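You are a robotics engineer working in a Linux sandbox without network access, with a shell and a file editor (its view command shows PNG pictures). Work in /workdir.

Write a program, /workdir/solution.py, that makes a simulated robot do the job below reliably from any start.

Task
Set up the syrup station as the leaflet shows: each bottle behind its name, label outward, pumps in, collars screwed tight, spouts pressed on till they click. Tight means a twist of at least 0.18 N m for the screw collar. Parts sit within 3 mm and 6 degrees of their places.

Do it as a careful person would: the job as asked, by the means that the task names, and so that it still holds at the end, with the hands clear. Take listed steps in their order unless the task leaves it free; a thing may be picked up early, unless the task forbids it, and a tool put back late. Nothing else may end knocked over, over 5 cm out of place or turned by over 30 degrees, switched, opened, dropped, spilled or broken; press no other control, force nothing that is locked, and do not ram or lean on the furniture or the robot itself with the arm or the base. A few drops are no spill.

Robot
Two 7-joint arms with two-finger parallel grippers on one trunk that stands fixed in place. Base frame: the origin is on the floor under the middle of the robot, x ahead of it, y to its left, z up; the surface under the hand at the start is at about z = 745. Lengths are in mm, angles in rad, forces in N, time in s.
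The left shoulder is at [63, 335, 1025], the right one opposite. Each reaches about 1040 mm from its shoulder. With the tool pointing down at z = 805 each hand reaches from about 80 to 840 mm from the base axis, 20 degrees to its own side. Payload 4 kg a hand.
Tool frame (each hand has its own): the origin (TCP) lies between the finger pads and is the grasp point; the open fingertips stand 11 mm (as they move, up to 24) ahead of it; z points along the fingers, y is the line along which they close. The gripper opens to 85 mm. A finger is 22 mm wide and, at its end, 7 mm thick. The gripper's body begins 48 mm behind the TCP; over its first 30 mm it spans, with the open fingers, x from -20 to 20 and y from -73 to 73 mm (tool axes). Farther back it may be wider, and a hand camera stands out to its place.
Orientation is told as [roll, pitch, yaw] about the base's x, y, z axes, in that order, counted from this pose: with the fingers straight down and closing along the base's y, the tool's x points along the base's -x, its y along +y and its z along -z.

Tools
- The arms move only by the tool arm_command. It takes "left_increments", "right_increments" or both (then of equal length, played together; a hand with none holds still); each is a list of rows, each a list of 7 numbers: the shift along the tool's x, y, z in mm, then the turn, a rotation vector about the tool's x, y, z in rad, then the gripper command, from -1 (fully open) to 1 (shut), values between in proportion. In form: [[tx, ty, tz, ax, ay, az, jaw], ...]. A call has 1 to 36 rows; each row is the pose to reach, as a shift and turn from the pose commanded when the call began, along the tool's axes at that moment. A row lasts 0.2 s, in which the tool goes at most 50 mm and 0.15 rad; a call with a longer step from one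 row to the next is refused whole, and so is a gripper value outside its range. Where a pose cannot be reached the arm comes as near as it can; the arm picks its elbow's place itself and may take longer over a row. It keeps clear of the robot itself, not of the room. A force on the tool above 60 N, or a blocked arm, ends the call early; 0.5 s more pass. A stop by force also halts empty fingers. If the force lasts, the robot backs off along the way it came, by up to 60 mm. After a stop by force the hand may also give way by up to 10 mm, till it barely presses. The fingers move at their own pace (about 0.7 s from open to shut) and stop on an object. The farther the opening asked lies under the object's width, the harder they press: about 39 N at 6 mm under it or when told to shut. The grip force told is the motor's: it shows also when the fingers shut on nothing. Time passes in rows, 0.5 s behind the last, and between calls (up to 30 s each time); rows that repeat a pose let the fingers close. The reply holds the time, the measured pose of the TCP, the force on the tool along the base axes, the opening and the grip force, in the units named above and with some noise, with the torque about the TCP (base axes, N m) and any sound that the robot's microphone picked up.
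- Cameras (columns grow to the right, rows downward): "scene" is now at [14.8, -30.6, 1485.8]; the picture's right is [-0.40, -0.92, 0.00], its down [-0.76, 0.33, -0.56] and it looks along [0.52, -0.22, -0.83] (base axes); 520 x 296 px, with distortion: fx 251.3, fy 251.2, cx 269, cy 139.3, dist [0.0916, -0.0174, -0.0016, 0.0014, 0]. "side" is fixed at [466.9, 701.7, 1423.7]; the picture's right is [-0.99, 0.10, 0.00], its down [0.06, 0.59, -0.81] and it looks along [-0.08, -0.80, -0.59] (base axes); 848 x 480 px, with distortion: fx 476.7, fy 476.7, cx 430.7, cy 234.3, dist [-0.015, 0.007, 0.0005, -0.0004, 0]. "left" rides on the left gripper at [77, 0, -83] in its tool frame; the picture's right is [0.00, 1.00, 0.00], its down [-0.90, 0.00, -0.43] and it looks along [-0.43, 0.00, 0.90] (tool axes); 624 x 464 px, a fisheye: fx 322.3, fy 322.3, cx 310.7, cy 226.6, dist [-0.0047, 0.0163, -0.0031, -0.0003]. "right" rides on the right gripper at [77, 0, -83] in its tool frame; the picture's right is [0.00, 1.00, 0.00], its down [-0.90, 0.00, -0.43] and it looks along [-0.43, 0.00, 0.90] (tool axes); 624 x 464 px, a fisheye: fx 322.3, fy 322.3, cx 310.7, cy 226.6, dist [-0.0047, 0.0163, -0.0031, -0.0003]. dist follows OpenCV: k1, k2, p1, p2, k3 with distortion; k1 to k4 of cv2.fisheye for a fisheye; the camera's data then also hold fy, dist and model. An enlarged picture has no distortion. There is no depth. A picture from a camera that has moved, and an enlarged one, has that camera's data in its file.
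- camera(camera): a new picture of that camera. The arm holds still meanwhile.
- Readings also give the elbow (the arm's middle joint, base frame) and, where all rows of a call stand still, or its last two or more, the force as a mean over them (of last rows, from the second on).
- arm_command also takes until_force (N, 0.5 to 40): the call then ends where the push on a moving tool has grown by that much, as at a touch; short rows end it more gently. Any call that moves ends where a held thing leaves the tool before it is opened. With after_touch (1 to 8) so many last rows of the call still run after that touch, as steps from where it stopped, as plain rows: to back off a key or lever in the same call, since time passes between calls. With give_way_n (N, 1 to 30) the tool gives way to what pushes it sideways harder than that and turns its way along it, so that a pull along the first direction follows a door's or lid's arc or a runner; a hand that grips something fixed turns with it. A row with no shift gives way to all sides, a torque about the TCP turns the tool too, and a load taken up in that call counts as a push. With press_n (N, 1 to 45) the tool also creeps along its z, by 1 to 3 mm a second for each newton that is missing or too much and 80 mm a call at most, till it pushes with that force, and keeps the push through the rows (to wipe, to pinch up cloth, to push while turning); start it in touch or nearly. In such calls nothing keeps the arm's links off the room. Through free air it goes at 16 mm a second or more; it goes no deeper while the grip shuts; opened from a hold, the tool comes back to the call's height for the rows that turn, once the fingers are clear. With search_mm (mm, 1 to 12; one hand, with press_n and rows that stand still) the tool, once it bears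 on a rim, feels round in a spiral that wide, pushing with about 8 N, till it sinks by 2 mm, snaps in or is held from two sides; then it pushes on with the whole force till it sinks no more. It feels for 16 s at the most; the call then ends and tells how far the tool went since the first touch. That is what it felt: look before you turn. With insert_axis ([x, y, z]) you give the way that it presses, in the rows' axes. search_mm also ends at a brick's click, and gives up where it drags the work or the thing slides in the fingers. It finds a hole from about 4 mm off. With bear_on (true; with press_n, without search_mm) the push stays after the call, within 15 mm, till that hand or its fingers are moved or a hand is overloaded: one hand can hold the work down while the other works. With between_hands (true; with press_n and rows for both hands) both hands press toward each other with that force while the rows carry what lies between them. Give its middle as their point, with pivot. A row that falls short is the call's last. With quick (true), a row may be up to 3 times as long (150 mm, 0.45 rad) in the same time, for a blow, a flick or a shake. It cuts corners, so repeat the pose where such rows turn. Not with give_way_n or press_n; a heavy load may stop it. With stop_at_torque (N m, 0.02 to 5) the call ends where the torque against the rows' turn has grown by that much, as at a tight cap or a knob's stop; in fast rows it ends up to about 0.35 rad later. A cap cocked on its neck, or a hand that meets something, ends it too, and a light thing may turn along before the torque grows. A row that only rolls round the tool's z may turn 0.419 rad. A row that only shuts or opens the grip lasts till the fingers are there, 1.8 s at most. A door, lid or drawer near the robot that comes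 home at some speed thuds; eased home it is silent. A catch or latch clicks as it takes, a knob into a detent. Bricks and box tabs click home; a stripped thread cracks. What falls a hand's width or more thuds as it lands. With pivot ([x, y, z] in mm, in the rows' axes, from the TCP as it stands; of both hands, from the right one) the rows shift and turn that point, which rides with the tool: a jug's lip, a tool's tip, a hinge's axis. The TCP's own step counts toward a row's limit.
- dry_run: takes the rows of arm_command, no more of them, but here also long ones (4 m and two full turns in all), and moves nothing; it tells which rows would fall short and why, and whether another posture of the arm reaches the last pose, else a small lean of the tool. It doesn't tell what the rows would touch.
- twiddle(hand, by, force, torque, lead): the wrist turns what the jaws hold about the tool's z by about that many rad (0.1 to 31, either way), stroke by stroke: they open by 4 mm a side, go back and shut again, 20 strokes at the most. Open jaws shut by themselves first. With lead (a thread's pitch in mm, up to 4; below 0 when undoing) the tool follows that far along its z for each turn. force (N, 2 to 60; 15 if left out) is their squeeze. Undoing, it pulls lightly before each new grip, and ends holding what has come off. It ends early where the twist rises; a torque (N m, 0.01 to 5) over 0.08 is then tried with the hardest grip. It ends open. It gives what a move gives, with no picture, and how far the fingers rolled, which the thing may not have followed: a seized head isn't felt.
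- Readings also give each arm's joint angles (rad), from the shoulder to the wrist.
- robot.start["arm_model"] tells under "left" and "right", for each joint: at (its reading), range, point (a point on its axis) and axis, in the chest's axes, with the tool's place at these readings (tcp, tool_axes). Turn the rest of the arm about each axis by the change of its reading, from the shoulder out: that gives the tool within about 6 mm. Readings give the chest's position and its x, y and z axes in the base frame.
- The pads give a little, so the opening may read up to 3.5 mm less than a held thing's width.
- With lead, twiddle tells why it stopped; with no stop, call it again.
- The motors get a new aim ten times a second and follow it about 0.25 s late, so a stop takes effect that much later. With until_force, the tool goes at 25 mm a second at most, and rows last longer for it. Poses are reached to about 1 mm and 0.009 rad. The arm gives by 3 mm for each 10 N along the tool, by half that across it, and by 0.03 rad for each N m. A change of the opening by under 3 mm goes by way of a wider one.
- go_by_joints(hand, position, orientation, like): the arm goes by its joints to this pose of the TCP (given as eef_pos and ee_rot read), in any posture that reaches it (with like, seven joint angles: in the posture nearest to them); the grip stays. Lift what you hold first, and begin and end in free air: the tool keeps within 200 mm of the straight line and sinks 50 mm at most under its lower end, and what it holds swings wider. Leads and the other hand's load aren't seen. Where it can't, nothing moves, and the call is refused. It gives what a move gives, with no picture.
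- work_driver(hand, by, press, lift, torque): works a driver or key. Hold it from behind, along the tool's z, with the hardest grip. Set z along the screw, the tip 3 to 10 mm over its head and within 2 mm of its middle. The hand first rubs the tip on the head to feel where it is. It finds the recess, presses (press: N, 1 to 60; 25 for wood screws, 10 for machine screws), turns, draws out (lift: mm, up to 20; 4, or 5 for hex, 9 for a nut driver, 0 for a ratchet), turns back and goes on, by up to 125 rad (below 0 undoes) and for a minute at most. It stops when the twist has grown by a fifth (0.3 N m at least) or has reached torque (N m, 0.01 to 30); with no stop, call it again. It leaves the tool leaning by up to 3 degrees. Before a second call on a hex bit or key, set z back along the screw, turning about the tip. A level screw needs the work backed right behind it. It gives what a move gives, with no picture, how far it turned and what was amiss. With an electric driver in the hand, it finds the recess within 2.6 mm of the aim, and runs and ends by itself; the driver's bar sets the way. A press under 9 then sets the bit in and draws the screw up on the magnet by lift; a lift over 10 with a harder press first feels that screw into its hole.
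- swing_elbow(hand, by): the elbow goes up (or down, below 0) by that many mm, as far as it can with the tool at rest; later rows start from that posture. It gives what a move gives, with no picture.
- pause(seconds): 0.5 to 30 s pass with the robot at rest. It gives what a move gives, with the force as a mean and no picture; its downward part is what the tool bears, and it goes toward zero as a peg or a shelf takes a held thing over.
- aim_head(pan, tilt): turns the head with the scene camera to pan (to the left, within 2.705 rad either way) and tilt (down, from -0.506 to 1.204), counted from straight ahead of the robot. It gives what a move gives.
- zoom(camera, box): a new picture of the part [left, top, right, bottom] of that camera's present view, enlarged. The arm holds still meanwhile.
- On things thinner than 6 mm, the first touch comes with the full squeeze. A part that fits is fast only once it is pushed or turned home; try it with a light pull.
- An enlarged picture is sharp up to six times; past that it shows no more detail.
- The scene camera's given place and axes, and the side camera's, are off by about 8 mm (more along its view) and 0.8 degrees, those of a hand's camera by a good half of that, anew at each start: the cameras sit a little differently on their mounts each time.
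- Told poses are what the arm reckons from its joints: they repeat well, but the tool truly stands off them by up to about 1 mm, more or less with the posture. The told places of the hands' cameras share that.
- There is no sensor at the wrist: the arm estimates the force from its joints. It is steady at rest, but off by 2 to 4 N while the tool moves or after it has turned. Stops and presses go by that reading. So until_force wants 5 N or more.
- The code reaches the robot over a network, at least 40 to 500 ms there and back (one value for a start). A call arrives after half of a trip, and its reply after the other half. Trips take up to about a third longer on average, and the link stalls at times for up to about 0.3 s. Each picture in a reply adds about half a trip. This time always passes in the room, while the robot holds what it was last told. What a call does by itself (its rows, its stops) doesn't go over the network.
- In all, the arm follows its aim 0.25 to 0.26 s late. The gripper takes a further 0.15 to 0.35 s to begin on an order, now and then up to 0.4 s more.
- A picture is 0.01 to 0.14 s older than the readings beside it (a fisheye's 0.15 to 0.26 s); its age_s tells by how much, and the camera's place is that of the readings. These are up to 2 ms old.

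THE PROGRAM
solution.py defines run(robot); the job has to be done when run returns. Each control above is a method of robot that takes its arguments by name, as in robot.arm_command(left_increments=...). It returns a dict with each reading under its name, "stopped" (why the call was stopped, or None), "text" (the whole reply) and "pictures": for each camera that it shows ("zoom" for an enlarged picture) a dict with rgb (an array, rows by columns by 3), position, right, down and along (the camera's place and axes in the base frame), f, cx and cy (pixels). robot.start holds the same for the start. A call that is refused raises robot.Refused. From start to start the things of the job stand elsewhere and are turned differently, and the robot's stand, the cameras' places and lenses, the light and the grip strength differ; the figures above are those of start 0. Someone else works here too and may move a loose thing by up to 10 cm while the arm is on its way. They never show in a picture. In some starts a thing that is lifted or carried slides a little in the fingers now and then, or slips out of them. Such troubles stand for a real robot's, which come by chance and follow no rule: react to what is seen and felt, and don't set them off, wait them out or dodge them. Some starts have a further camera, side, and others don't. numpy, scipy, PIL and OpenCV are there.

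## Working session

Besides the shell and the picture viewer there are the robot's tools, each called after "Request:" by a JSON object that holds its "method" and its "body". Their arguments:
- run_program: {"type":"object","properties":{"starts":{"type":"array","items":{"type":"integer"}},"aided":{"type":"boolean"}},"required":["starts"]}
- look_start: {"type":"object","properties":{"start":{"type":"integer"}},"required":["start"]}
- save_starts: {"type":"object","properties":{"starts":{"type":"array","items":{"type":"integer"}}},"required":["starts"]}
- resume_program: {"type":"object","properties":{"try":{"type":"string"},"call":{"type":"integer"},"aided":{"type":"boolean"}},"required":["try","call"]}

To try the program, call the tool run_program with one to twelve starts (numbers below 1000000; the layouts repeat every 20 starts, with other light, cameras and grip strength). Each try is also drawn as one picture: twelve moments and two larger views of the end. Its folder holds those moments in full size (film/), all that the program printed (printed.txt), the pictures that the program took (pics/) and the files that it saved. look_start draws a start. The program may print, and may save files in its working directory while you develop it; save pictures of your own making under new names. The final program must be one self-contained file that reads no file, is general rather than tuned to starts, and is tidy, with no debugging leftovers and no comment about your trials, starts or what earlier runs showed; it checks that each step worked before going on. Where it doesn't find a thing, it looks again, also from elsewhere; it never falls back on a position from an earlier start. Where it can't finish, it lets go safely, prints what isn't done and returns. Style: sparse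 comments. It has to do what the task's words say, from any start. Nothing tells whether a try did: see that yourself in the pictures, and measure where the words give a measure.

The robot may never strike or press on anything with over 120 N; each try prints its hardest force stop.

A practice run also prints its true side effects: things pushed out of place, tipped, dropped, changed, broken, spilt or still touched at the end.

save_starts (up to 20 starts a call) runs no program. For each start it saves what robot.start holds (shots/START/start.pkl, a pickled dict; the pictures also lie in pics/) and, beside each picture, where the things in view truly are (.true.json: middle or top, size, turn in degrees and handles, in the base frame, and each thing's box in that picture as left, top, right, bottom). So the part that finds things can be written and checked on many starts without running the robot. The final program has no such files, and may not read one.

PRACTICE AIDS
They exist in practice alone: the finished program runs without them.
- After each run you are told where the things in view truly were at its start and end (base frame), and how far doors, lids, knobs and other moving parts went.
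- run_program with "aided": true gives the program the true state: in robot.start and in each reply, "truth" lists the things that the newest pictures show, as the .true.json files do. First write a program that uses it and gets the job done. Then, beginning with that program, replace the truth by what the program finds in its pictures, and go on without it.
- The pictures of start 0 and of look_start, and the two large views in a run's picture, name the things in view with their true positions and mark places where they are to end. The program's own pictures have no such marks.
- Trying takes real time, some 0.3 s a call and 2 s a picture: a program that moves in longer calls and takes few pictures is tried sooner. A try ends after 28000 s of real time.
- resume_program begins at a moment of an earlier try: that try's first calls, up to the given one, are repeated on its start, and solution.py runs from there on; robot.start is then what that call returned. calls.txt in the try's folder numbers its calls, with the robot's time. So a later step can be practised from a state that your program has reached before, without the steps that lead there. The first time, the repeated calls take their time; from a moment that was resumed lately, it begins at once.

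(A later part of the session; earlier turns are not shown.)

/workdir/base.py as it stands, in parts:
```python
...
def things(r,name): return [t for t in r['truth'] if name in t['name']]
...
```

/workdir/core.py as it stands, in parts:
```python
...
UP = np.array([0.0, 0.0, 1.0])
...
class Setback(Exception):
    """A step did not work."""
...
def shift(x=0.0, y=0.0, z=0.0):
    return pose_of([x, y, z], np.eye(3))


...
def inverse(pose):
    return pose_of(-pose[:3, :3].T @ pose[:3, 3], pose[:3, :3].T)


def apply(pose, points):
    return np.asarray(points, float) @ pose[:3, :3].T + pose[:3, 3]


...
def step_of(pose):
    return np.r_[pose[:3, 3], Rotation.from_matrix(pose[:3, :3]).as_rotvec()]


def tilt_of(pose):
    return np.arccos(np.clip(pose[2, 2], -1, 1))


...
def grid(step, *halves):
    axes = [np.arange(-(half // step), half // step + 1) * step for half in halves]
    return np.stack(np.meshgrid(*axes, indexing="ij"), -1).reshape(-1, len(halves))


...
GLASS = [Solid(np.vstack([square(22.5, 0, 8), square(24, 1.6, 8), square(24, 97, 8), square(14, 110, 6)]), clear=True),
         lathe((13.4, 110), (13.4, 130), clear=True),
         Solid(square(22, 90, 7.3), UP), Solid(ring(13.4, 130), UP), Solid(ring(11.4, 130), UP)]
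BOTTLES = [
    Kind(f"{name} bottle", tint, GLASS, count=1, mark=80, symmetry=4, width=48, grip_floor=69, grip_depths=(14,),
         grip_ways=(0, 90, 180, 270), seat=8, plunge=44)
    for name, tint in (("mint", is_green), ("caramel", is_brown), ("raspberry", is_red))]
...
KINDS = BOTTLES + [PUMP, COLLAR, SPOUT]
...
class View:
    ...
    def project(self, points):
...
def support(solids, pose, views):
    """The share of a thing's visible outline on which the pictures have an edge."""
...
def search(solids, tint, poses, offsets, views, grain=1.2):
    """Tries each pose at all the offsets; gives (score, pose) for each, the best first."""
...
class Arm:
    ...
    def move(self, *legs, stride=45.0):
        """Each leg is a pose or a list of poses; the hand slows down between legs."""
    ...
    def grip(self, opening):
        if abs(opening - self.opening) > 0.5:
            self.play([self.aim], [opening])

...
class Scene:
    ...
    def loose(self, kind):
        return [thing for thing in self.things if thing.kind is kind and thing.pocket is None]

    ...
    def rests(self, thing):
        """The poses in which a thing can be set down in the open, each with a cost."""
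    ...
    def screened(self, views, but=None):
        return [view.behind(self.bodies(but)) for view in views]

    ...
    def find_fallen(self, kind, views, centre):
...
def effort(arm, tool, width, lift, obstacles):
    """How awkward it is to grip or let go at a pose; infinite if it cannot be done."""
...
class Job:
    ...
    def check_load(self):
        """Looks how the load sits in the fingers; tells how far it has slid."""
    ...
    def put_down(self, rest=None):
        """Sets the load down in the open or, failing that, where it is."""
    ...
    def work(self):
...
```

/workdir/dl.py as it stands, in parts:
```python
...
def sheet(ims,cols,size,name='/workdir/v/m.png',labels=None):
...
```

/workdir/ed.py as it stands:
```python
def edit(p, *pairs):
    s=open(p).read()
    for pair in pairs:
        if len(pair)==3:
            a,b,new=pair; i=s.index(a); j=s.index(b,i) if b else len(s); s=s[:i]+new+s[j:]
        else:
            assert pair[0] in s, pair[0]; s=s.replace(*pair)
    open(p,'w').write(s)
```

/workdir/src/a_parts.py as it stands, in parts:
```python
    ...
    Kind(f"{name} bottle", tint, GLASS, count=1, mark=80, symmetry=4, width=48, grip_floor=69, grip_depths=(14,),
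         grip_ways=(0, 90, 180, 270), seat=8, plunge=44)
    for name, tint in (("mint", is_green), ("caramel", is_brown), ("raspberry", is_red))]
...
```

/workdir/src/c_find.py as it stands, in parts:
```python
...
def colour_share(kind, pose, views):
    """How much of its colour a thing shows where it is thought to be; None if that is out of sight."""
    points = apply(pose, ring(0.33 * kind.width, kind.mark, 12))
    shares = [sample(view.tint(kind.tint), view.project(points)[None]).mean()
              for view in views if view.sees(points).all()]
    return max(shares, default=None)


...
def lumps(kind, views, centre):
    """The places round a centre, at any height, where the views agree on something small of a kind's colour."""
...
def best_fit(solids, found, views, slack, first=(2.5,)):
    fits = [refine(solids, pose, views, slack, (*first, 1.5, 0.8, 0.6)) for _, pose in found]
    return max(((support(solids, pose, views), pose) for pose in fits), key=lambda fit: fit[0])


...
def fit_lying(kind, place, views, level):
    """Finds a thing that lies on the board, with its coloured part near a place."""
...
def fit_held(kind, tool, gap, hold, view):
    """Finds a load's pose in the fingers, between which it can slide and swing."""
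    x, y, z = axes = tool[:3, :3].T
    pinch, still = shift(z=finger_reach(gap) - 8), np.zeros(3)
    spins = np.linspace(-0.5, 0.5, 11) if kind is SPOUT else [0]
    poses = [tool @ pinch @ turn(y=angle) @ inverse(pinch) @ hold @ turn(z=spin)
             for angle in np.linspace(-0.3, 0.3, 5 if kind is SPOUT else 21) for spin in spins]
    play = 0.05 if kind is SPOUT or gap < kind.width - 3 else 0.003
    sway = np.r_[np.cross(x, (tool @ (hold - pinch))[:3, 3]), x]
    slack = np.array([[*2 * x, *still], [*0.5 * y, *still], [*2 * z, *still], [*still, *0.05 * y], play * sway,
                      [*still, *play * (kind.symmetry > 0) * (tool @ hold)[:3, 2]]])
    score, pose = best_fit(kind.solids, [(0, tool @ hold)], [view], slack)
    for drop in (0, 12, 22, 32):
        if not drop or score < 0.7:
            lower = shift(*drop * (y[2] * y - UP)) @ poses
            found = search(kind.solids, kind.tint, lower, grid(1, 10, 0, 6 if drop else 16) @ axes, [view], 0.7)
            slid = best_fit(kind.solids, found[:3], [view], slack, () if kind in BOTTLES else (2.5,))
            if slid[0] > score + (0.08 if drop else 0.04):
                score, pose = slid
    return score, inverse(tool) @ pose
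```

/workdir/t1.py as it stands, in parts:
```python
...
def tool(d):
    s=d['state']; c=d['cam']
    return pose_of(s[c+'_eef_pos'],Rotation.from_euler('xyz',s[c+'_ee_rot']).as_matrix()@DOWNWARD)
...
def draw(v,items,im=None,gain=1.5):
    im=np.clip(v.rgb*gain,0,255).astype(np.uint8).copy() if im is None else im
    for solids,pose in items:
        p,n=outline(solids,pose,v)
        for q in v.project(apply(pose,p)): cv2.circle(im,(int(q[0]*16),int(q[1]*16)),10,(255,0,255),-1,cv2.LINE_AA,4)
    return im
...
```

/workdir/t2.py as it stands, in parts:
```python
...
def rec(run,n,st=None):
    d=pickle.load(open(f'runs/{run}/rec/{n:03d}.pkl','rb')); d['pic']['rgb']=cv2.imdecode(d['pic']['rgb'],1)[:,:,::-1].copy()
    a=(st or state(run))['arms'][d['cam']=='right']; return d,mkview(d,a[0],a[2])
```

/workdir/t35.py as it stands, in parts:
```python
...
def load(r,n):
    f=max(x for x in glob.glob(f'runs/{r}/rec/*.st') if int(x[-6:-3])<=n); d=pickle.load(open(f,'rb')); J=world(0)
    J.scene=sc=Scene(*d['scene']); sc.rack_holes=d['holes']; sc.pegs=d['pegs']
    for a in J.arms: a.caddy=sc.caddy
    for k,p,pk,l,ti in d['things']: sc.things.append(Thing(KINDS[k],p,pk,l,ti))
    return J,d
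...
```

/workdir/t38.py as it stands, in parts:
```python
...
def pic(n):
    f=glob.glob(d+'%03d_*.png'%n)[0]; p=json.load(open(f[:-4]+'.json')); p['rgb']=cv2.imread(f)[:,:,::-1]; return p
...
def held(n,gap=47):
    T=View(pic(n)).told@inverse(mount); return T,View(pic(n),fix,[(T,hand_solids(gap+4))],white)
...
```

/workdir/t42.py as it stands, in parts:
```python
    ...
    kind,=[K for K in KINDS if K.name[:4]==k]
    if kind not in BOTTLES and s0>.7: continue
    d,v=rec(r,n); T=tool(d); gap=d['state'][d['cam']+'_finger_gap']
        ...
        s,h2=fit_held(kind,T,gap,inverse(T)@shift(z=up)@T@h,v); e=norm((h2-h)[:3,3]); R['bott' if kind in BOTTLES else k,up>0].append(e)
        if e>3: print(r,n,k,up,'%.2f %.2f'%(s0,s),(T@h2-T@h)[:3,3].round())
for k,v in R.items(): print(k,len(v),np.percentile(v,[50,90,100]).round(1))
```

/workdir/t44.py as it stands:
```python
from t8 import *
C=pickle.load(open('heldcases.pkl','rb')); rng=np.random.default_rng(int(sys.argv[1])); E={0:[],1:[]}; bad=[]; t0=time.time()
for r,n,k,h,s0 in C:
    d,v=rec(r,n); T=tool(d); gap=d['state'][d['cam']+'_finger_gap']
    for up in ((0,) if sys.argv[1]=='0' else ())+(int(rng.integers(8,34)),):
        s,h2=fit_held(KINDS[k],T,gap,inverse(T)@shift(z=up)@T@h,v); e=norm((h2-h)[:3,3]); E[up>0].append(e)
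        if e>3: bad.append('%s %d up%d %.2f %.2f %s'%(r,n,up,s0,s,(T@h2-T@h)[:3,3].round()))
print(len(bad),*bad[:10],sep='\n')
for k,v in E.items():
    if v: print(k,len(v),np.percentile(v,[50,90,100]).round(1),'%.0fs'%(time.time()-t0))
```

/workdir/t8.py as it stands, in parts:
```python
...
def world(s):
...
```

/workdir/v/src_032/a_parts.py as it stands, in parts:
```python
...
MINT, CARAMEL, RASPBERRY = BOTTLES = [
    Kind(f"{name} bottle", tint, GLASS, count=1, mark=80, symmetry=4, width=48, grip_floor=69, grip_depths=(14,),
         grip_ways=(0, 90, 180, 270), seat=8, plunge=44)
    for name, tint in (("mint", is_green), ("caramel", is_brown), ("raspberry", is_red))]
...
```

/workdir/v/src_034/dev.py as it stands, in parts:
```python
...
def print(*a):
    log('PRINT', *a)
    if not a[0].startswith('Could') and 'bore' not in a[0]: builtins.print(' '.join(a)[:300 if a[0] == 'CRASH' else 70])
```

```bash
cd /workdir && cat > t45.py <<'E'
from t8 import *
C=pickle.load(open('heldcases.pkl','rb')); ims=[]
for r,n,k,h,s0 in C:
  for rr,nn,up in (('030_start138',96,12),('030_start143',75,8),('032_start148',99,8),('032_start152',69,0)):
    if (r,n)==(rr,nn):
        d,v=rec(r,n); T=tool(d); gap=d['state'][d['cam']+'_finger_gap']; g=inverse(T)@shift(z=up)@T@h
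        s,h2=fit_held(KINDS[k],T,gap,g,v); ims+=[draw(v,[(GLASS,T@h2)])]
        print(r,n,'%.2f'%support(GLASS,T@h,[v]),'%.2f'%s,h[:3,3].round(1),np.degrees(step_of(h@inverse(h2))[3:]).round(1),'y tilt %.1f'%np.degrees(h[1,2]),[round(float(search(GLASS,KINDS[k].tint,[T@q],grid(1,0,0,0),[v],.7)[0][0]),2) for q in (h,h2)])
sheet(ims,4,380)
E
python t45.py
```

```text
030_start138 96 0.76 0.56 [-0.5  0.1 89.8] [ 0.1 -1.1  0. ] y tilt 0.4 [0.63, 0.48]
030_start143 75 0.80 0.51 [14.9  0.3 89.8] [ 0.   0.5 -0. ] y tilt 0.3 [0.67, 0.48]
032_start148 99 0.82 0.54 [-0.1 -0.4 89.8] [-0.5  1.6 -0. ] y tilt 0.5 [0.66, 0.58]
032_start152 69 0.83 0.59 [-0.3 -0.1 90.3] [0.  2.4 0. ] y tilt 0.3 [0.7, 0.67]
```

View /workdir/v/m.png

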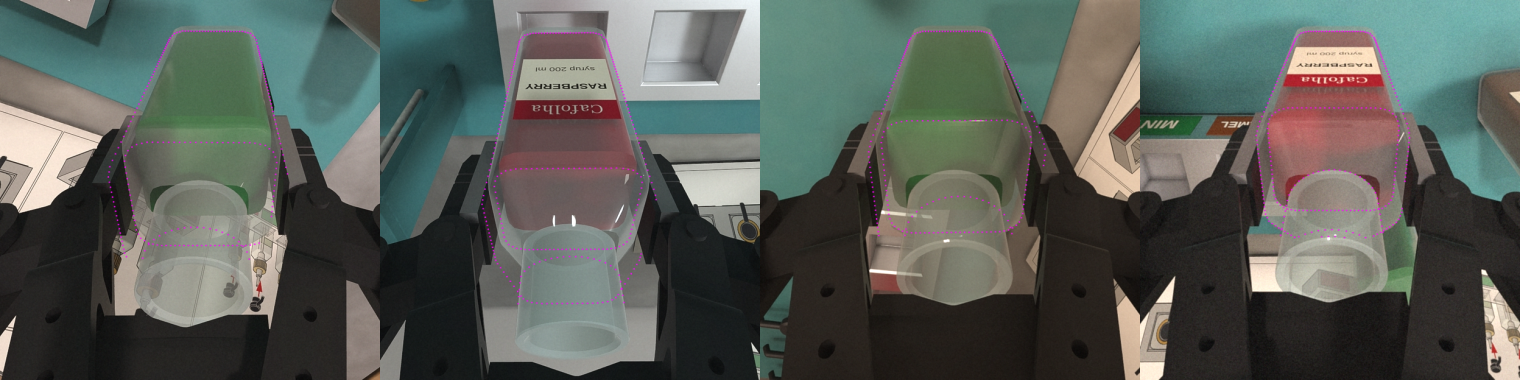

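```bash
cd /workdir && python - <<'E'
from ed import edit
edit('src/c_find.py',
('    score, pose = best_fit(kind.solids, [(0, tool @ hold)]','    return score, inverse(tool)','''    first = () if kind in BOTTLES else (2.5,)  # the syrup's edge lies close beside that of the glass
    score, pose = best_fit(kind.solids, [(0, tool @ hold)], [view], slack, first)
    for drop in (0, 8, 16, 24, 32):
        if not drop or score < 0.7:
            lower = shift(*drop * (y[2] * y - UP)) @ poses
            found = search(kind.solids, kind.tint, lower, grid(1, 10, 0, 5 if drop else 16) @ axes, [view], 0.7)
            slid = best_fit(kind.solids, found[:4], [view], slack, first)
            if slid[0] > score + (0.08 if drop else 0.04):
                score, pose = slid
'''))
E
./mk; (python t44.py 0 > o0.txt &); python t44.py 1 > o1.txt; sleep 25; cat o0.txt o1.txt
sed -i 's/    if kind not in BOTTLES and s0>.7: continue/    if kind in BOTTLES or s0>.72: continue/; s/if e>3: print/if e>5: print/; s/>240/>200/' t42.py; python t42.py 0 | tail
```

```text
1729 core.py
10
030_start132 66 up30 0.80 0.70 [ 6.  5. 50.]
030_start139 126 up0 0.62 0.77 [-3. -1.  0.]
030_start139 126 up21 0.62 0.77 [-3. -1.  0.]
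030_start141 144 up32 0.73 0.77 [ 7.  0. 50.]
030_start143 75 up8 0.80 0.54 [4. 0. 1.]
032_start148 99 up18 0.82 0.55 [ 0.  1. 14.]
032_start152 69 up33 0.83 0.74 [ 8. -0. 48.]
032_start153 120 up25 0.62 0.66 [-0.  0. 27.]
032_start154 156 up0 0.64 0.77 [ 3. -1.  0.]
032_start154 156 up29 0.64 0.76 [ 3. -1.  0.]
0 69 [0.  0.1 3.6] 60s
1 69 [ 0.   3.3 50.9] 60s
5
030_start138 69 up32 0.80 0.72 [ 7. -1. 50.]
030_start139 126 up15 0.62 0.77 [-3. -1.  0.]
032_start148 99 up8 0.82 0.64 [ 1. -3. -0.]
032_start154 156 up18 0.64 0.77 [ 3. -1.  0.]
032_start157 93 up28 0.81 0.70 [ 8. -0. 49.]
1 69 [ 0.   0.3 51. ] 42s
030_start137 144 pump 0 0.70 0.79 [-0. -5.  4.]
('pump', False) 134 [0.2 2.  6.5]
('spou', False) 10 [0.1 0.1 0.2]
```

```bash
cd /workdir && python - <<'E'
from ed import edit
edit('src/c_find.py',
('    for drop in (0, 8, 16, 24, 32):','    return score, inverse(tool)','''    for drop in (0, 8, 16, 24, 32):
        lower = shift(*drop * (y[2] * y - UP)) @ poses
        found = search(kind.solids, kind.tint, lower, grid(1, 10, 0, 5 if drop else 16) @ axes, [view], 0.7)
        slid = best_fit(kind.solids, found[:3], [view], slack, first)
        if slid[0] > score + (0.08 if drop else 0.04):
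            score, pose = slid
        if score > 0.7 or kind not in BOTTLES:  # only a bottle can slide far at an unchanged opening
            break
'''))
E
./mk; cat > t46.py <<'E'
from t38 import *
import core
J=world(3); sc=J.scene; sc.things=[t for t in sc.things if t.kind is not RASPBERRY]; ims=[]
for ns in ((120,122,125),(129,131,135),(153,155,157),(160,162,165),(178,182,185)):
    V=[held(n,85)[1] for n in ns]; c=np.array([403,104,777.]); SV=sc.screened(V)
    pl=[p for p in lumps(RASPBERRY,SV,np.r_[c[:2],757])][:3]; print(ns,np.round(pl).tolist())
    t=time.time(); sc.find_fallen(RASPBERRY,V,c)
    for th in sc.loose(RASPBERRY):
        print('   ',th.pose[:3,3].round(),th.pose[:3,2].round(2),th.pose[:3,0].round(2),'%.2f'%support(GLASS,th.pose,SV),'share',colour_share(RASPBERRY,th.pose,SV),'%.0fs'%(time.time()-t)); sc.things.remove(th); 
        v=V[0]; im=draw(v,[(GLASS,th.pose)]); x,y=v.project(apply(th.pose,[0,0,65])).astype(int); ims.append(im[max(0,y-110):y+110,max(0,x-110):x+110])
for n in (170,175,209,212): ims.append(pic(n)['rgb'])
sheet(ims,5,280)
E
python t46.py
```

```text
1730 core.py
(120, 122, 125) [[375.0, 52.0, 799.0], [403.0, 104.0, 799.0]]
(129, 131, 135) [[375.0, 52.0, 799.0], [403.0, 104.0, 799.0], [479.0, -140.0, 791.0]]
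(153, 155, 157) []
(160, 162, 165) [[383.0, 40.0, 807.0], [407.0, 88.0, 815.0]]
(178, 182, 185) [[379.0, 52.0, 791.0], [407.0, 104.0, 799.0], [483.0, -136.0, 783.0]]
```

View /workdir/v/m.png

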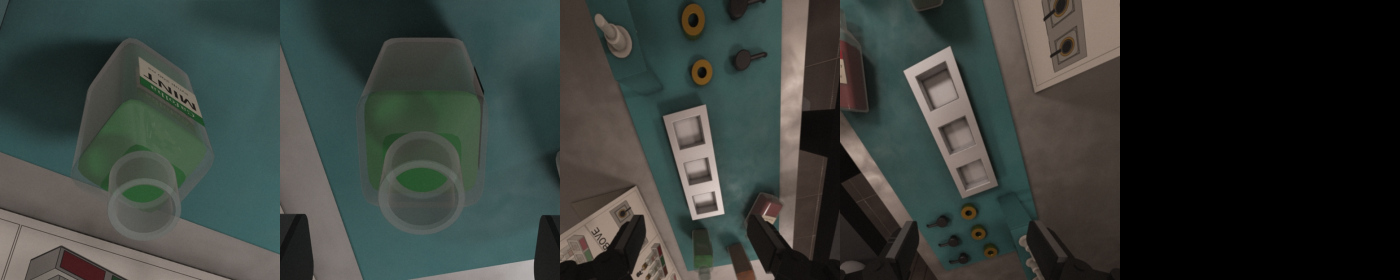

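```bash
cd /workdir && python - <<'E'
from ed import edit
edit('src/a_parts.py',('seat=8, plunge=44)','seat=8, plunge=44, lies=((90, 0),))'))
s=open('t46.py').read()
s=s.replace("    t=time.time(); sc.find","    print('   lying',[round(fit_lying(RASPBERRY,p,SV,757)[0],2) for p in pl])\n    t=time.time(); sc.find").replace("for n in (170,175,209,212): ims.append(pic(n)['rgb'])\n","")
open('t46.py','w').write(s)
E
./mk; python t46.py | sed 's/np.float..//g'
```

```text
1730 core.py
(120, 122, 125) [[375.0, 52.0, 799.0], [403.0, 104.0, 799.0]]
   lying [(0.52), (0.71)]
    [366.  35. 781.] [0.48 0.88 0.03] [-0.01  0.04 -1.  ] 0.64 share 1.0 5s
(129, 131, 135) [[375.0, 52.0, 799.0], [403.0, 104.0, 799.0], [479.0, -140.0, 791.0]]
   lying [(0.56), (0.75), (0.26)]
    [366.  35. 781.] [0.48 0.87 0.01] [-0.02  0.02 -1.  ] 0.71 share 0.99454385 7s
(153, 155, 157) []
   lying []
(160, 162, 165) [[383.0, 40.0, 807.0], [407.0, 88.0, 815.0]]
   lying [(0.38), (0.5)]
(178, 182, 185) [[379.0, 52.0, 791.0], [407.0, 104.0, 799.0], [483.0, -136.0, 783.0]]
   lying [(0.57), (0.73), (0.28)]
    [366.  35. 781.] [0.48 0.87 0.02] [-0.01  0.03 -1.  ] 0.67 share 1.0 5s
```

View /workdir/v/m.png

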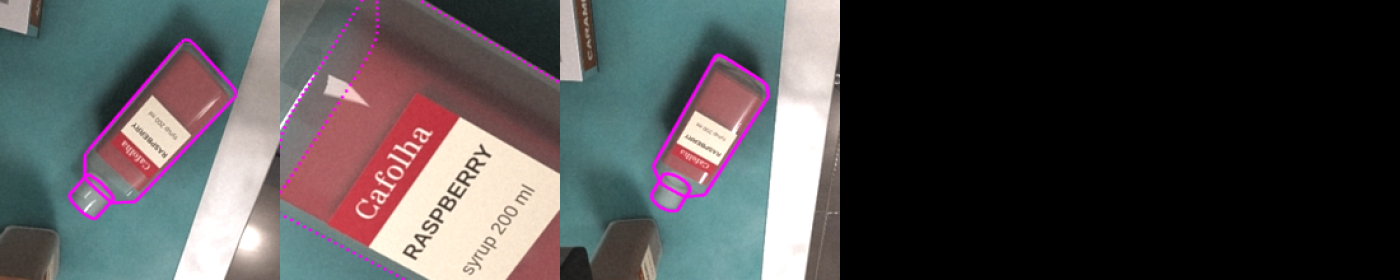

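```bash
cd /workdir && cat > src/x_top.py <<'E'
START = int(os.getcwd().split('start')[-1].split('_')[0]) if 'start' in os.getcwd() else 0
RNG = np.random.default_rng(START)
TODO = list(RNG.permutation(['slide', 'slide2', 'topple']))
_carry = Job.carry
def _carry2(self, goal):
    arm = self.arm
    if TODO and TAP.tag == 'install' and tilt_of(self.load.pose) < 0.2 and not getattr(self.load.kind, 'done', 0):
        what = TODO.pop(0); self.load.kind.done = 1; log('INJECT', what, self.load.kind.name)
        if what.startswith('slide'):
            up = RNG.uniform(15, 22) if what == 'slide' else RNG.uniform(22, 30); log('   up', up)
            arm.grip(56); arm.move(shift(z=up) @ arm.aim); arm.grip(0); self.check_load()
        else:
            obstacles, least = self.scene.obstacles(self.load), np.inf
            self.load.kind.rests = ((0, 50), (0, -50), (50, 0), (-50, 0)); R = self.scene.rests(self.load); self.load.kind.rests = ((0, 0),)
            for cost, pose in R:
                cost = RNG.uniform(0, 3) + effort(arm, pose @ inverse(self.hold), 48, 20, obstacles)
                if cost < least: least, rest = cost, pose
            if least < np.inf:
                self.put_down(rest); raise Setback('injected topple')
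    return _carry(self, goal)
Job.carry = _carry2
def dev_run(tap):
    job = Job(tap); sl = job.steps_left; job.steps_left = lambda: [s for s in sl() if ' of the' not in s[0] and 'spout' not in s[0]]
    print('LEFT ' + str(job.work()))
E
./mk dev src/x_top.py
```

```text
1730 core.py
```

Request:
{"method": "run_program", "body": {"starts": [168,169,170,171,172,173], "aided": true}}

```text
start 168: the program ran to its end; ended at 439 s after 199 calls; force stops 0; side effects: none; picture: runs/036_start168/film.png
truly, at the start (base frame, mm): caramel syrup bottle middle [522.0, 369.0, 822.0], turned -131.0 degrees; syrup pump middle [625.0, -120.0, 845.0], turned -90.0 degrees; mint syrup bottle middle [596.0, 282.0, 822.0], turned 98.0 degrees; syrup pump middle [625.0, -175.0, 845.0], turned -90.0 degrees; raspberry syrup bottle middle [465.0, 265.0, 822.0], turned -85.0 degrees; syrup pump middle [625.0, -230.0, 845.0], turned -90.0 degrees; screw collar middle [517.0, -100.0, 766.0], turned 154.0 degrees; pump spout middle [445.0, -95.0, 768.0], turned -90.0 degrees; screw collar middle [530.0, -163.0, 766.0], turned -90.0 degrees; pump spout middle [445.0, -163.0, 768.0], turned -90.0 degrees; screw collar middle [525.0, -249.0, 766.0], turned 96.0 degrees; pump spout middle [445.0, -231.0, 768.0], turned -90.0 degrees; syrup caddy middle [575.0, 75.0, 775.0], turned -90.0 degrees; teal parts board middle [535.0, 75.0, 814.0], turned -90.0 degrees
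truly, at the end (base frame, mm): caramel syrup bottle middle [574.0, 155.0, 830.0], turned -90.0 degrees; syrup pump middle [625.0, -120.0, 845.0], turned -90.0 degrees; mint syrup bottle middle [575.0, 75.0, 830.0], turned -90.0 degrees; syrup pump middle [625.0, -175.0, 845.0], turned -90.0 degrees; raspberry syrup bottle middle [576.0, -5.0, 830.0], turned -90.0 degrees; syrup pump middle [625.0, -230.0, 845.0], turned -90.0 degrees; screw collar middle [517.0, -100.0, 766.0], turned 154.0 degrees; pump spout middle [445.0, -95.0, 768.0], turned -90.0 degrees; screw collar middle [530.0, -163.0, 766.0], turned -90.0 degrees; pump spout middle [445.0, -163.0, 768.0], turned -90.0 degrees; screw collar middle [525.0, -249.0, 766.0], turned 96.0 degrees; pump spout middle [445.0, -231.0, 768.0], turned -90.0 degrees
LEFT []

start 169: the program ran to its end; ended at 458 s after 210 calls; force stops 0; side effects: none; picture: runs/036_start169/film.png
truly, at the start (base frame, mm): caramel syrup bottle middle [415.0, 210.0, 822.0], turned -82.0 degrees; syrup pump middle [525.0, -270.0, 845.0], turned -90.0 degrees; mint syrup bottle middle [510.0, 130.0, 822.0], turned -102.0 degrees; syrup pump middle [525.0, -325.0, 845.0], turned -90.0 degrees; raspberry syrup bottle middle [365.0, 115.0, 822.0], turned -85.0 degrees; syrup pump middle [525.0, -380.0, 845.0], turned -90.0 degrees; screw collar middle [430.0, -245.0, 766.0], turned -90.0 degrees; pump spout middle [350.0, -256.0, 768.0], turned 85.0 degrees; screw collar middle [430.0, -313.0, 766.0], turned -90.0 degrees; pump spout middle [345.0, -313.0, 768.0], turned -90.0 degrees; screw collar middle [430.0, -381.0, 766.0], turned -90.0 degrees; pump spout middle [344.0, -385.0, 768.0], turned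 -168.0 degrees; syrup caddy middle [475.0, -75.0, 775.0], turned -90.0 degrees; teal parts board middle [435.0, -75.0, 814.0], turned -90.0 degrees
truly, at the end (base frame, mm): caramel syrup bottle middle [475.0, 5.0, 830.0], turned -90.0 degrees; syrup pump middle [525.0, -270.0, 845.0], turned -90.0 degrees; mint syrup bottle middle [474.0, -75.0, 830.0], turned -90.0 degrees; syrup pump middle [525.0, -325.0, 845.0], turned -90.0 degrees; raspberry syrup bottle middle [476.0, -155.0, 830.0], turned -90.0 degrees; syrup pump middle [525.0, -380.0, 845.0], turned -90.0 degrees; screw collar middle [430.0, -245.0, 766.0], turned -90.0 degrees; pump spout middle [350.0, -256.0, 768.0], turned 85.0 degrees; screw collar middle [430.0, -313.0, 766.0], turned -90.0 degrees; pump spout middle [345.0, -313.0, 768.0], turned -90.0 degrees; screw collar middle [430.0, -381.0, 766.0], turned -90.0 degrees; pump spout middle [344.0, -385.0, 768.0], turned -168.0 degrees
LEFT []

start 170: the program ran to its end; ended at 300 s after 180 calls; force stops 0; side effects: none; picture: runs/036_start170/film.png
truly, at the start (base frame, mm): caramel syrup bottle middle [465.0, 360.0, 822.0], turned -82.0 degrees; syrup pump middle [575.0, -120.0, 845.0], turned -90.0 degrees; mint syrup bottle middle [560.0, 280.0, 822.0], turned -102.0 degrees; syrup pump middle [575.0, -175.0, 845.0], turned -90.0 degrees; raspberry syrup bottle middle [415.0, 265.0, 822.0], turned -85.0 degrees; syrup pump middle [575.0, -230.0, 845.0], turned -90.0 degrees; screw collar middle [480.0, -95.0, 766.0], turned -90.0 degrees; pump spout middle [395.0, -95.0, 768.0], turned -90.0 degrees; screw collar middle [497.0, -176.0, 766.0], turned 104.0 degrees; pump spout middle [396.0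, -162.0, 768.0], turned 121.0 degrees; screw collar middle [492.0, -241.0, 766.0], turned -128.0 degrees; pump spout middle [395.0, -231.0, 768.0], turned -90.0 degrees; syrup caddy middle [525.0, 75.0, 775.0], turned -90.0 degrees; teal parts board middle [485.0, 75.0, 814.0], turned -90.0 degrees
truly, at the end (base frame, mm): caramel syrup bottle middle [525.0, 155.0, 830.0], turned -90.0 degrees; syrup pump middle [575.0, -120.0, 845.0], turned -90.0 degrees; mint syrup bottle middle [524.0, 76.0, 830.0], turned -90.0 degrees; syrup pump middle [575.0, -175.0, 845.0], turned -90.0 degrees; raspberry syrup bottle middle [526.0, -5.0, 830.0], turned -90.0 degrees; syrup pump middle [575.0, -230.0, 845.0], turned -90.0 degrees; screw collar middle [480.0, -95.0, 766.0], turned -90.0 degrees; pump spout middle [395.0, -95.0, 768.0], turned -90.0 degrees; screw collar middle [497.0, -176.0, 766.0], turned 104.0 degrees; pump spout middle [396.0, -162.0, 768.0], turned 121.0 degrees; screw collar middle [492.0, -241.0, 766.0], turned -128.0 degrees; pump spout middle [395.0, -231.0, 768.0], turned -90.0 degrees
LEFT []

start 171: the program ran to its end; ended at 697 s after 285 calls; force stops 0; side effects: none; picture: runs/036_start171/film.png
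truly, at the start (base frame, mm): caramel syrup bottle middle [521.0, 140.0, 822.0], turned -32.0 degrees; syrup pump middle [625.0, -320.0, 845.0], turned -90.0 degrees; mint syrup bottle middle [610.0, 80.0, 822.0], turned -102.0 degrees; syrup pump middle [625.0, -375.0, 845.0], turned -90.0 degrees; raspberry syrup bottle middle [465.0, 65.0, 822.0], turned -85.0 degrees; syrup pump middle [625.0, -430.0, 845.0], turned -90.0 degrees; screw collar middle [530.0, -295.0, 766.0], turned -90.0 degrees; pump spout middle [445.0, -295.0, 768.0], turned -90.0 degrees; screw collar middle [530.0, -363.0, 766.0], turned -90.0 degrees; pump spout middle [445.0, -363.0, 768.0], turned -90.0 degrees; screw collar middle [530.0, -431.0, 766.0], turned -90.0 degrees; pump spout middle [445.0, -431.0, 768.0], turned -90.0 degrees; syrup caddy middle [575.0, -125.0, 775.0], turned -90.0 degrees; teal parts board middle [535.0, -125.0, 814.0], turned -90.0 degrees; syrup station leaflet middle [870.0, 37.0, 878.0], turned -90.0 degrees
truly, at the end (base frame, mm): caramel syrup bottle middle [574.0, -44.0, 830.0], turned -90.0 degrees; syrup pump middle [625.0, -320.0, 845.0], turned -90.0 degrees; mint syrup bottle middle [575.0, -124.0, 830.0], turned -90.0 degrees; syrup pump middle [625.0, -375.0, 845.0], turned -90.0 degrees; raspberry syrup bottle middle [575.0, -205.0, 830.0], turned -90.0 degrees; syrup pump middle [625.0, -430.0, 845.0], turned -90.0 degrees; screw collar middle [530.0, -295.0, 766.0], turned -90.0 degrees; pump spout middle [445.0, -295.0, 768.0], turned -90.0 degrees; screw collar middle [530.0, -363.0, 766.0], turned -90.0 degrees; pump spout middle [445.0, -363.0, 768.0], turned -90.0 degrees; screw collar middle [530.0, -431.0, 766.0], turned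 -90.0 degrees; pump spout middle [445.0, -431.0, 768.0], turned -90.0 degrees
LEFT []

start 172: the program ran to its end; ended at 455 s after 195 calls; force stops 0; side effects: none; picture: runs/036_start172/film.png
truly, at the start (base frame, mm): caramel syrup bottle middle [465.0, 310.0, 822.0], turned -82.0 degrees; syrup pump middle [575.0, -170.0, 845.0], turned -90.0 degrees; mint syrup bottle middle [577.0, 212.0, 822.0], turned 115.0 degrees; syrup pump middle [575.0, -225.0, 845.0], turned -90.0 degrees; raspberry syrup bottle middle [397.0, 212.0, 822.0], turned -59.0 degrees; syrup pump middle [575.0, -280.0, 845.0], turned -90.0 degrees; screw collar middle [480.0, -145.0, 766.0], turned -90.0 degrees; pump spout middle [395.0, -145.0, 768.0], turned -90.0 degrees; screw collar middle [480.0, -213.0, 766.0], turned -90.0 degrees; pump spout middle [395.0, -213.0, 768.0], turned -90.0 degrees; screw collar middle [480.0, -281.0, 766.0], turned -90.0 degrees; pump spout middle [395.0, -281.0, 768.0], turned -90.0 degrees; syrup caddy middle [525.0, 25.0, 775.0], turned -90.0 degrees; teal parts board middle [485.0, 25.0, 814.0], turned -90.0 degrees; syrup station leaflet middle [773.0, 173.0, 878.0], turned -89.0 degrees
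truly, at the end (base frame, mm): caramel syrup bottle middle [525.0, 105.0, 830.0], turned -90.0 degrees; syrup pump middle [575.0, -170.0, 845.0], turned -90.0 degrees; mint syrup bottle middle [555.0, 214.0, 781.0], turned -30.0 degrees; syrup pump middle [575.0, -225.0, 845.0], turned -90.0 degrees; raspberry syrup bottle middle [526.0, -55.0, 830.0], turned -90.0 degrees; syrup pump middle [575.0, -280.0, 845.0], turned -90.0 degrees; screw collar middle [480.0, -145.0, 766.0], turned -90.0 degrees; pump spout middle [395.0, -145.0, 768.0], turned -90.0 degrees; screw collar middle [480.0, -213.0, 766.0], turned -90.0 degrees; pump spout middle [395.0, -213.0, 768.0], turned -90.0 degrees; screw collar middle [480.0, -281.0, 766.0], turned -90.0 degrees; pump spout middle [395.0, -281.0, 768.0], turned -90.0 degrees
LEFT ['fit the mint bottle', 'check the labels']

start 173: the program ran to its end; ended at 559 s after 208 calls; force stops 0; side effects: none; picture: runs/036_start173/film.png
truly, at the start (base frame, mm): caramel syrup bottle middle [433.0, 188.0, 822.0], turned 84.0 degrees; syrup pump middle [525.0, -270.0, 845.0], turned -90.0 degrees; mint syrup bottle middle [510.0, 130.0, 822.0], turned -102.0 degrees; syrup pump middle [525.0, -325.0, 845.0], turned -90.0 degrees; raspberry syrup bottle middle [365.0, 115.0, 822.0], turned -85.0 degrees; syrup pump middle [525.0, -380.0, 845.0], turned -90.0 degrees; screw collar middle [422.0, -239.0, 766.0], turned -30.0 degrees; pump spout middle [345.0, -245.0, 768.0], turned -90.0 degrees; screw collar middle [430.0, -313.0, 766.0], turned -90.0 degrees; pump spout middle [345.0, -313.0, 768.0], turned -90.0 degrees; screw collar middle [430.0, -381.0, 766.0], turned -90.0 degrees;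 pump spout middle [368.0, -378.0, 768.0], turned 48.0 degrees; syrup caddy middle [475.0, -75.0, 775.0], turned -90.0 degrees; teal parts board middle [435.0, -75.0, 814.0], turned -90.0 degrees
truly, at the end (base frame, mm): caramel syrup bottle middle [433.0, 188.0, 822.0], turned 84.0 degrees; syrup pump middle [525.0, -270.0, 845.0], turned -90.0 degrees; mint syrup bottle middle [500.0, 98.0, 793.0], turned -121.0 degrees; syrup pump middle [525.0, -325.0, 845.0], turned -90.0 degrees; raspberry syrup bottle middle [475.0, -155.0, 830.0], turned -90.0 degrees; syrup pump middle [525.0, -380.0, 845.0], turned -90.0 degrees; screw collar middle [422.0, -239.0, 766.0], turned -30.0 degrees; pump spout middle [345.0, -245.0, 768.0], turned -90.0 degrees; screw collar middle [430.0, -313.0, 766.0], turned -90.0 degrees; pump spout middle [345.0, -313.0, 768.0], turned -90.0 degrees; screw collar middle [430.0, -381.0, 766.0], turned -90.0 degrees; pump spout middle [368.0, -378.0, 768.0], turned 48.0 degrees
LEFT ['fit the mint bottle', 'fit the caramel bottle', 'check the labe
```

```bash
cd /workdir && for s in 168 169 170 171 172 173; do echo "== $s"; grep -A2 'INJECT slide' runs/036_start$s/log.txt | grep -v INJ | grep -v '^--' | sed -E 's/ +/ /g; s/\[[^]]*\] d/d/; s/([0-9]\.[0-9])[0-9]{4,}/\1/' | paste - - | cut -c1-120; grep -E 'PRINT (Could)' runs/036_start$s/log.txt | sed 's/.*: //' | cut -c1-60 | tr '\n' '|'; echo; done
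```

```text
== 168
 up 22.3	 held#68 rasp 0.80 d [-0.1 -0.3 22.6] [ 0.4 -0. 0. ] err [-0.6 0.4 0.6] yaw 0.2 tilt 0
 up 20.7	 held#100 mint 0.81 d [-0.4 -0.7 20. ] [ 0.4 -0.2 0. ] err [ 0.3 -0.7 0.9] yaw 0.5 tilt 0
injected topple.|
== 169
 up 27.1	 held#127 mint 0.79 d [-0.7 -0.1 26.9] [ 0.8 -0.3 0. ] err [-0.6 1. 0.4] yaw 0.5 tilt 0
 up 21.3	 held#156 cara 0.82 d [-0.7 -0.4 20.8] [ 0.8 -0.3 0. ] err [-0.4 0.7 0.4] yaw 0.4 tilt 0
injected topple.|
== 170
 up 29.6	 held#72 rasp 0.74 d [ -0.4 -0.1 -11.1] [ 0.2 0.1 -0. ] err [0.3 0.4 0.3] yaw -0.0 tilt 0
 up 17.7	 held#166 cara 0.81 d [-0. 0.1 17.4] [ 0.2 -0.1 0.1] err [-0.1 0.6 0.6] yaw 0.1 tilt 0
injected topple.|
== 171
 up 28.5	 held#74 rasp 0.86 d [ -2.3 -0. -11.3] [-0.1 -0.4 0.5] err [-0.6 -0.1 0. ] yaw -0.6 tilt 0
 up 20.1	 held#158 cara 0.70 d [-1.4 0.2 19.5] [-0. -0.8 0.1] err [0.6 1.9 1. ] yaw 0.8 tilt 0
injected topple.|the label of the mint bottle was not seen.|the mint bottle is no longer where it was.|the label of the mint bottle was not seen.|
== 172
 up 29.3	 held#68 rasp 0.77 d [ 1. 0.7 -13.6] [-0.3 0.1 -0.5] err [0.9 0.1 0.4] yaw 0.8 tilt 0
 up 15.9	 held#159 cara 0.79 d [-0.4 0.1 16.1] [ 0.1 -0.2 0. ] err [-0.3 0.4 0.2] yaw 0.7 tilt 0
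the raspberry bottle sits badly in the fingers.|injected topple.|it cannot be reached.|it cannot be reached.|
== 173
 up 18.5	 held#72 rasp 0.80 d [ 0.1 -0.3 17.8] [ 0.5 -0.2 -0. ] err [0.1 0.6 0.9] yaw 0.2 tilt 0
injected topple.|the label of the mint bottle was not seen.|the label of the mint bottle was not seen.|the label of the mint bottle was not seen.|the label of the mint bottle was not seen.|the label of the mint bottle was not seen.|the label of the mint bottle was not seen.|the label of the mint bottle was not seen.|the label of the mint bottle was not seen.|the label of the mint bottle was not seen.|
```

```bash
cd /workdir && for s in 171 172 173; do echo "== $s"; sed -n '/injected topple/,$p' runs/036_start$s/log.txt | grep -vE 'held#|PRINT|install' | sed -E 's/ +/ /g' | cut -c1-110 | head -$([ $s = 173 ] && echo 12 || echo 24); done
```

```text
== 171
 near#122 mint 0.21 moved [1.1 0.5 0. ] err [145.8 58.5 49.2] yaw -54.1 tilt 90
 near#122 mint 0.18 moved [1. 3.7 0. ] err [146. -18.3 49.2] yaw -53.8 tilt 90
 found#122 mint [467.2 -53.9 782. ]/87 err [-1.8 -4.5 4.2] yaw -50.4 tilt 90
#113-122 t216 hunt ((mint cara)) cpu 7.7
 near#125 mint 0.53 moved [-0.8 -0.4 0. ] err [-1.3 -5.8 4.2] yaw -49.1 tilt 90
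 print#125 read_label [nan, 0.004, 0.014, nan]
 near#129 mint 0.34 moved [-0.6 8.1 0. ] err [-1.9 2.2 4.2] yaw -49.0 tilt 90
#122-129 t235 read_label (mint[466. -54. 782.]) SETBACK the label of the mint bottle was not seen
 near#136 mint 0.19 moved [-3.9 -3.2 0. ] err [140.9 54.8 49.2] yaw -54.1 tilt 90
 near#136 mint 0.19 moved [-4.1 -0.5 0. ] err [140.9 -22.5 49.2] yaw -54.6 tilt 90
 fallen#136 mint 0.79 [469.8 -49.7 777. ]/88 err [ 0.7 -0.3 -1.6] yaw 140.5 tilt 90
 found#136 mint [469.8 -49.7 781.6]/88 err [ 0.7 -0.3 3.1] yaw 140.5 tilt 90
#129-136 t252 hunt ((mint cara)) cpu 16.0
 near#139 mint 0.56 moved [-3.6 -3.7 0. ] err [-1.6 -4.9 3.1] yaw 141.8 tilt 90
 print#139 read_label [0.019, nan, nan, 0.002]
 near#143 mint 0.48 moved [3.9 3.9 0. ] err [0.4 0.3 3.1] yaw 139.7 tilt 90
 print#143 read_label [0.001, 0.002, nan, nan]
#136-143 t278 read_label (mint[470. -50. 782.]) cpu 0.4
#143-143 t278 plan (mint[470. -50. 782.] ((0 [ 576. -124. 765.2]/0))) cpu 0.0
 near#147 cara 0.85 moved [-0.4 0.5 0. ] err [0.4 1.3 0.2] yaw -179.4 tilt 0
 print#147 read_label [nan, nan, 0.143, nan]
#143-147 t286 read_label (cara[521. 141. 757.]) cpu 0.2
#147-147 t286 plan (cara[521. 141. 757.] ((0 [575.8 -44. 765.2]/0))) -> (l [ 0. 0. 90.1]/180 48 [ 0. -80. 8.]/
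 near#152 cara 0.81 moved [0.4 0.1 0. ] err [0.7 1.4 0.2] yaw 0.8 tilt 0
== 172
 near#132 mint 0.22 moved [ 3.7 -0.7 0. ] err [ -26.9 -109.4 49.4] yaw -60.0 tilt 90
 near#132 mint 0.16 moved [-0.2 0.1 0. ] err [ -30. -188.6 49.4] yaw -63.8 tilt 90
 fallen#132 mint 0.64 [586.9 268.2 767.6]/84 err [ 0.3 -2.2 -6.5] yaw 149.5 tilt 90
 fallen#132 mint 0.71 [588. 269. 774.9]/88 err [ 1. -1.5 -3.3] yaw -57.9 tilt 90
 fallen#132 mint 0.56 [703.6 182.3 767.5]/68 err [148.1 -92.1 10.4] yaw -173.2 tilt 90
 fallen#132 mint 0.55 [709.5 165.6 739.9]/58 err [ 152.8 -103.5 -6.7] yaw 103.1 tilt 90
 fallen#132 mint 0.32 [688.6 336.4 790.5]/98 err [197.8 126.7 0.3] yaw -150.5 tilt 90
 found#136 cara [464.6 309.6 757.4]/0 err [-0.4 -0.4 0.4] yaw -179.4 tilt 0
 near#138 mint 0.16 moved [-4.2 -1.4 0. ] err [ -34.8 -110.1 49.4] yaw -59.3 tilt 90
 near#138 mint 0.36 moved [0.9 5.7 0. ] err [ -28.9 -183. 49.4] yaw -63.8 tilt 90
 found#138 mint [587.6 270.4 781.5]/90 err [ 0.6 -0.1 0.8] yaw -50.2 tilt 90
#124-138 t307 hunt ((mint cara)) cpu 52.3
 near#141 mint 0.71 moved [-0.5 -1.3 0. ] err [ 0.2 -1.5 0.8] yaw -50.1 tilt 90
 print#141 read_label [nan, 0.002, 0.003, nan]
 near#145 mint 0.69 moved [0.8 1.5 0. ] err [0.8 0.1 0.8] yaw -50.3 tilt 90
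 print#145 read_label [nan, nan, 0.001, 0.001]
#138-145 t326 read_label (mint[588. 271. 781.]) cpu 0.3
#145-145 t326 plan (mint[588. 271. 781.] ((0 [525.2 25.3 765.4]/0))) cpu 0.0
 near#148 cara 0.79 moved [0.6 1.2 0. ] err [0.2 0.7 0.4] yaw -179.2 tilt 0
 print#148 read_label [nan, nan, 0.129, nan]
#145-148 t330 read_label (cara[465. 311. 757.]) cpu 0.2
#148-148 t330 plan (cara[465. 311. 757.] ((0 [524.4 105.3 765.4]/0))) -> (l [ 0. 0. 90.1]/180 48 [ 0. -80. 8.]
 near#153 cara 0.85 moved [-0.5 -0.4 0. ] err [-0.2 0.4 0.4] yaw 0.7 tilt 0
#148-155 t344 take (cara[465. 310. 757.] l [ 0. 0. 90.1]/180 48) cpu 0.2
== 173
 near#111 mint 0.17 moved [ 1.8 -4.4 0. ] err [-23.6 -96.3 37.1] yaw 31.1 tilt 78
 near#111 mint 0.27 moved [-2.9 1.3 0. ] err [ -28.1 -170.6 37.1] yaw 29.0 tilt 78
 fallen#111 mint 0.71 [532.6 151.7 774.1]/76 err [ 0.2 -0.4 -3.1] yaw -101.9 tilt 78
 found#111 mint [532.6 151.7 780.8]/76 err [ 0.2 -0.4 3.6] yaw -101.9 tilt 78
#103-111 t204 hunt ((mint cara)) cpu 15.2
 near#114 mint 0.41 moved [-2.8 -3.6 0. ] err [-1.8 -4.4 3.6] yaw -101.0 tilt 78
#111-114 t222 read_label (mint[533. 152. 781.]) SETBACK the label of the mint bottle was not seen
 near#120 mint 0.15 moved [2.8 3.3 0. ] err [-22.6 -88.6 37.1] yaw 31.6 tilt 78
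 near#120 mint 0.25 moved [ 0.6 -3.4 0. ] err [ -24.6 -175.3 37.1] yaw 31.3 tilt 78
 fallen#120 mint 0.66 [530.9 151.3 766. ]/75 err [ -1. -0.8 -10.3] yaw -87.3 tilt 78
 fallen#120 mint 0.67 [531.3 152.3 766.6]/78 err [ -0.7 -0.7 -13. ] yaw 90.7 tilt 78
 fallen#120 mint 0.40 [689.6 129.1 785.9]/80 err [253. 21.3 3.8] yaw -63.1 tilt 78
```

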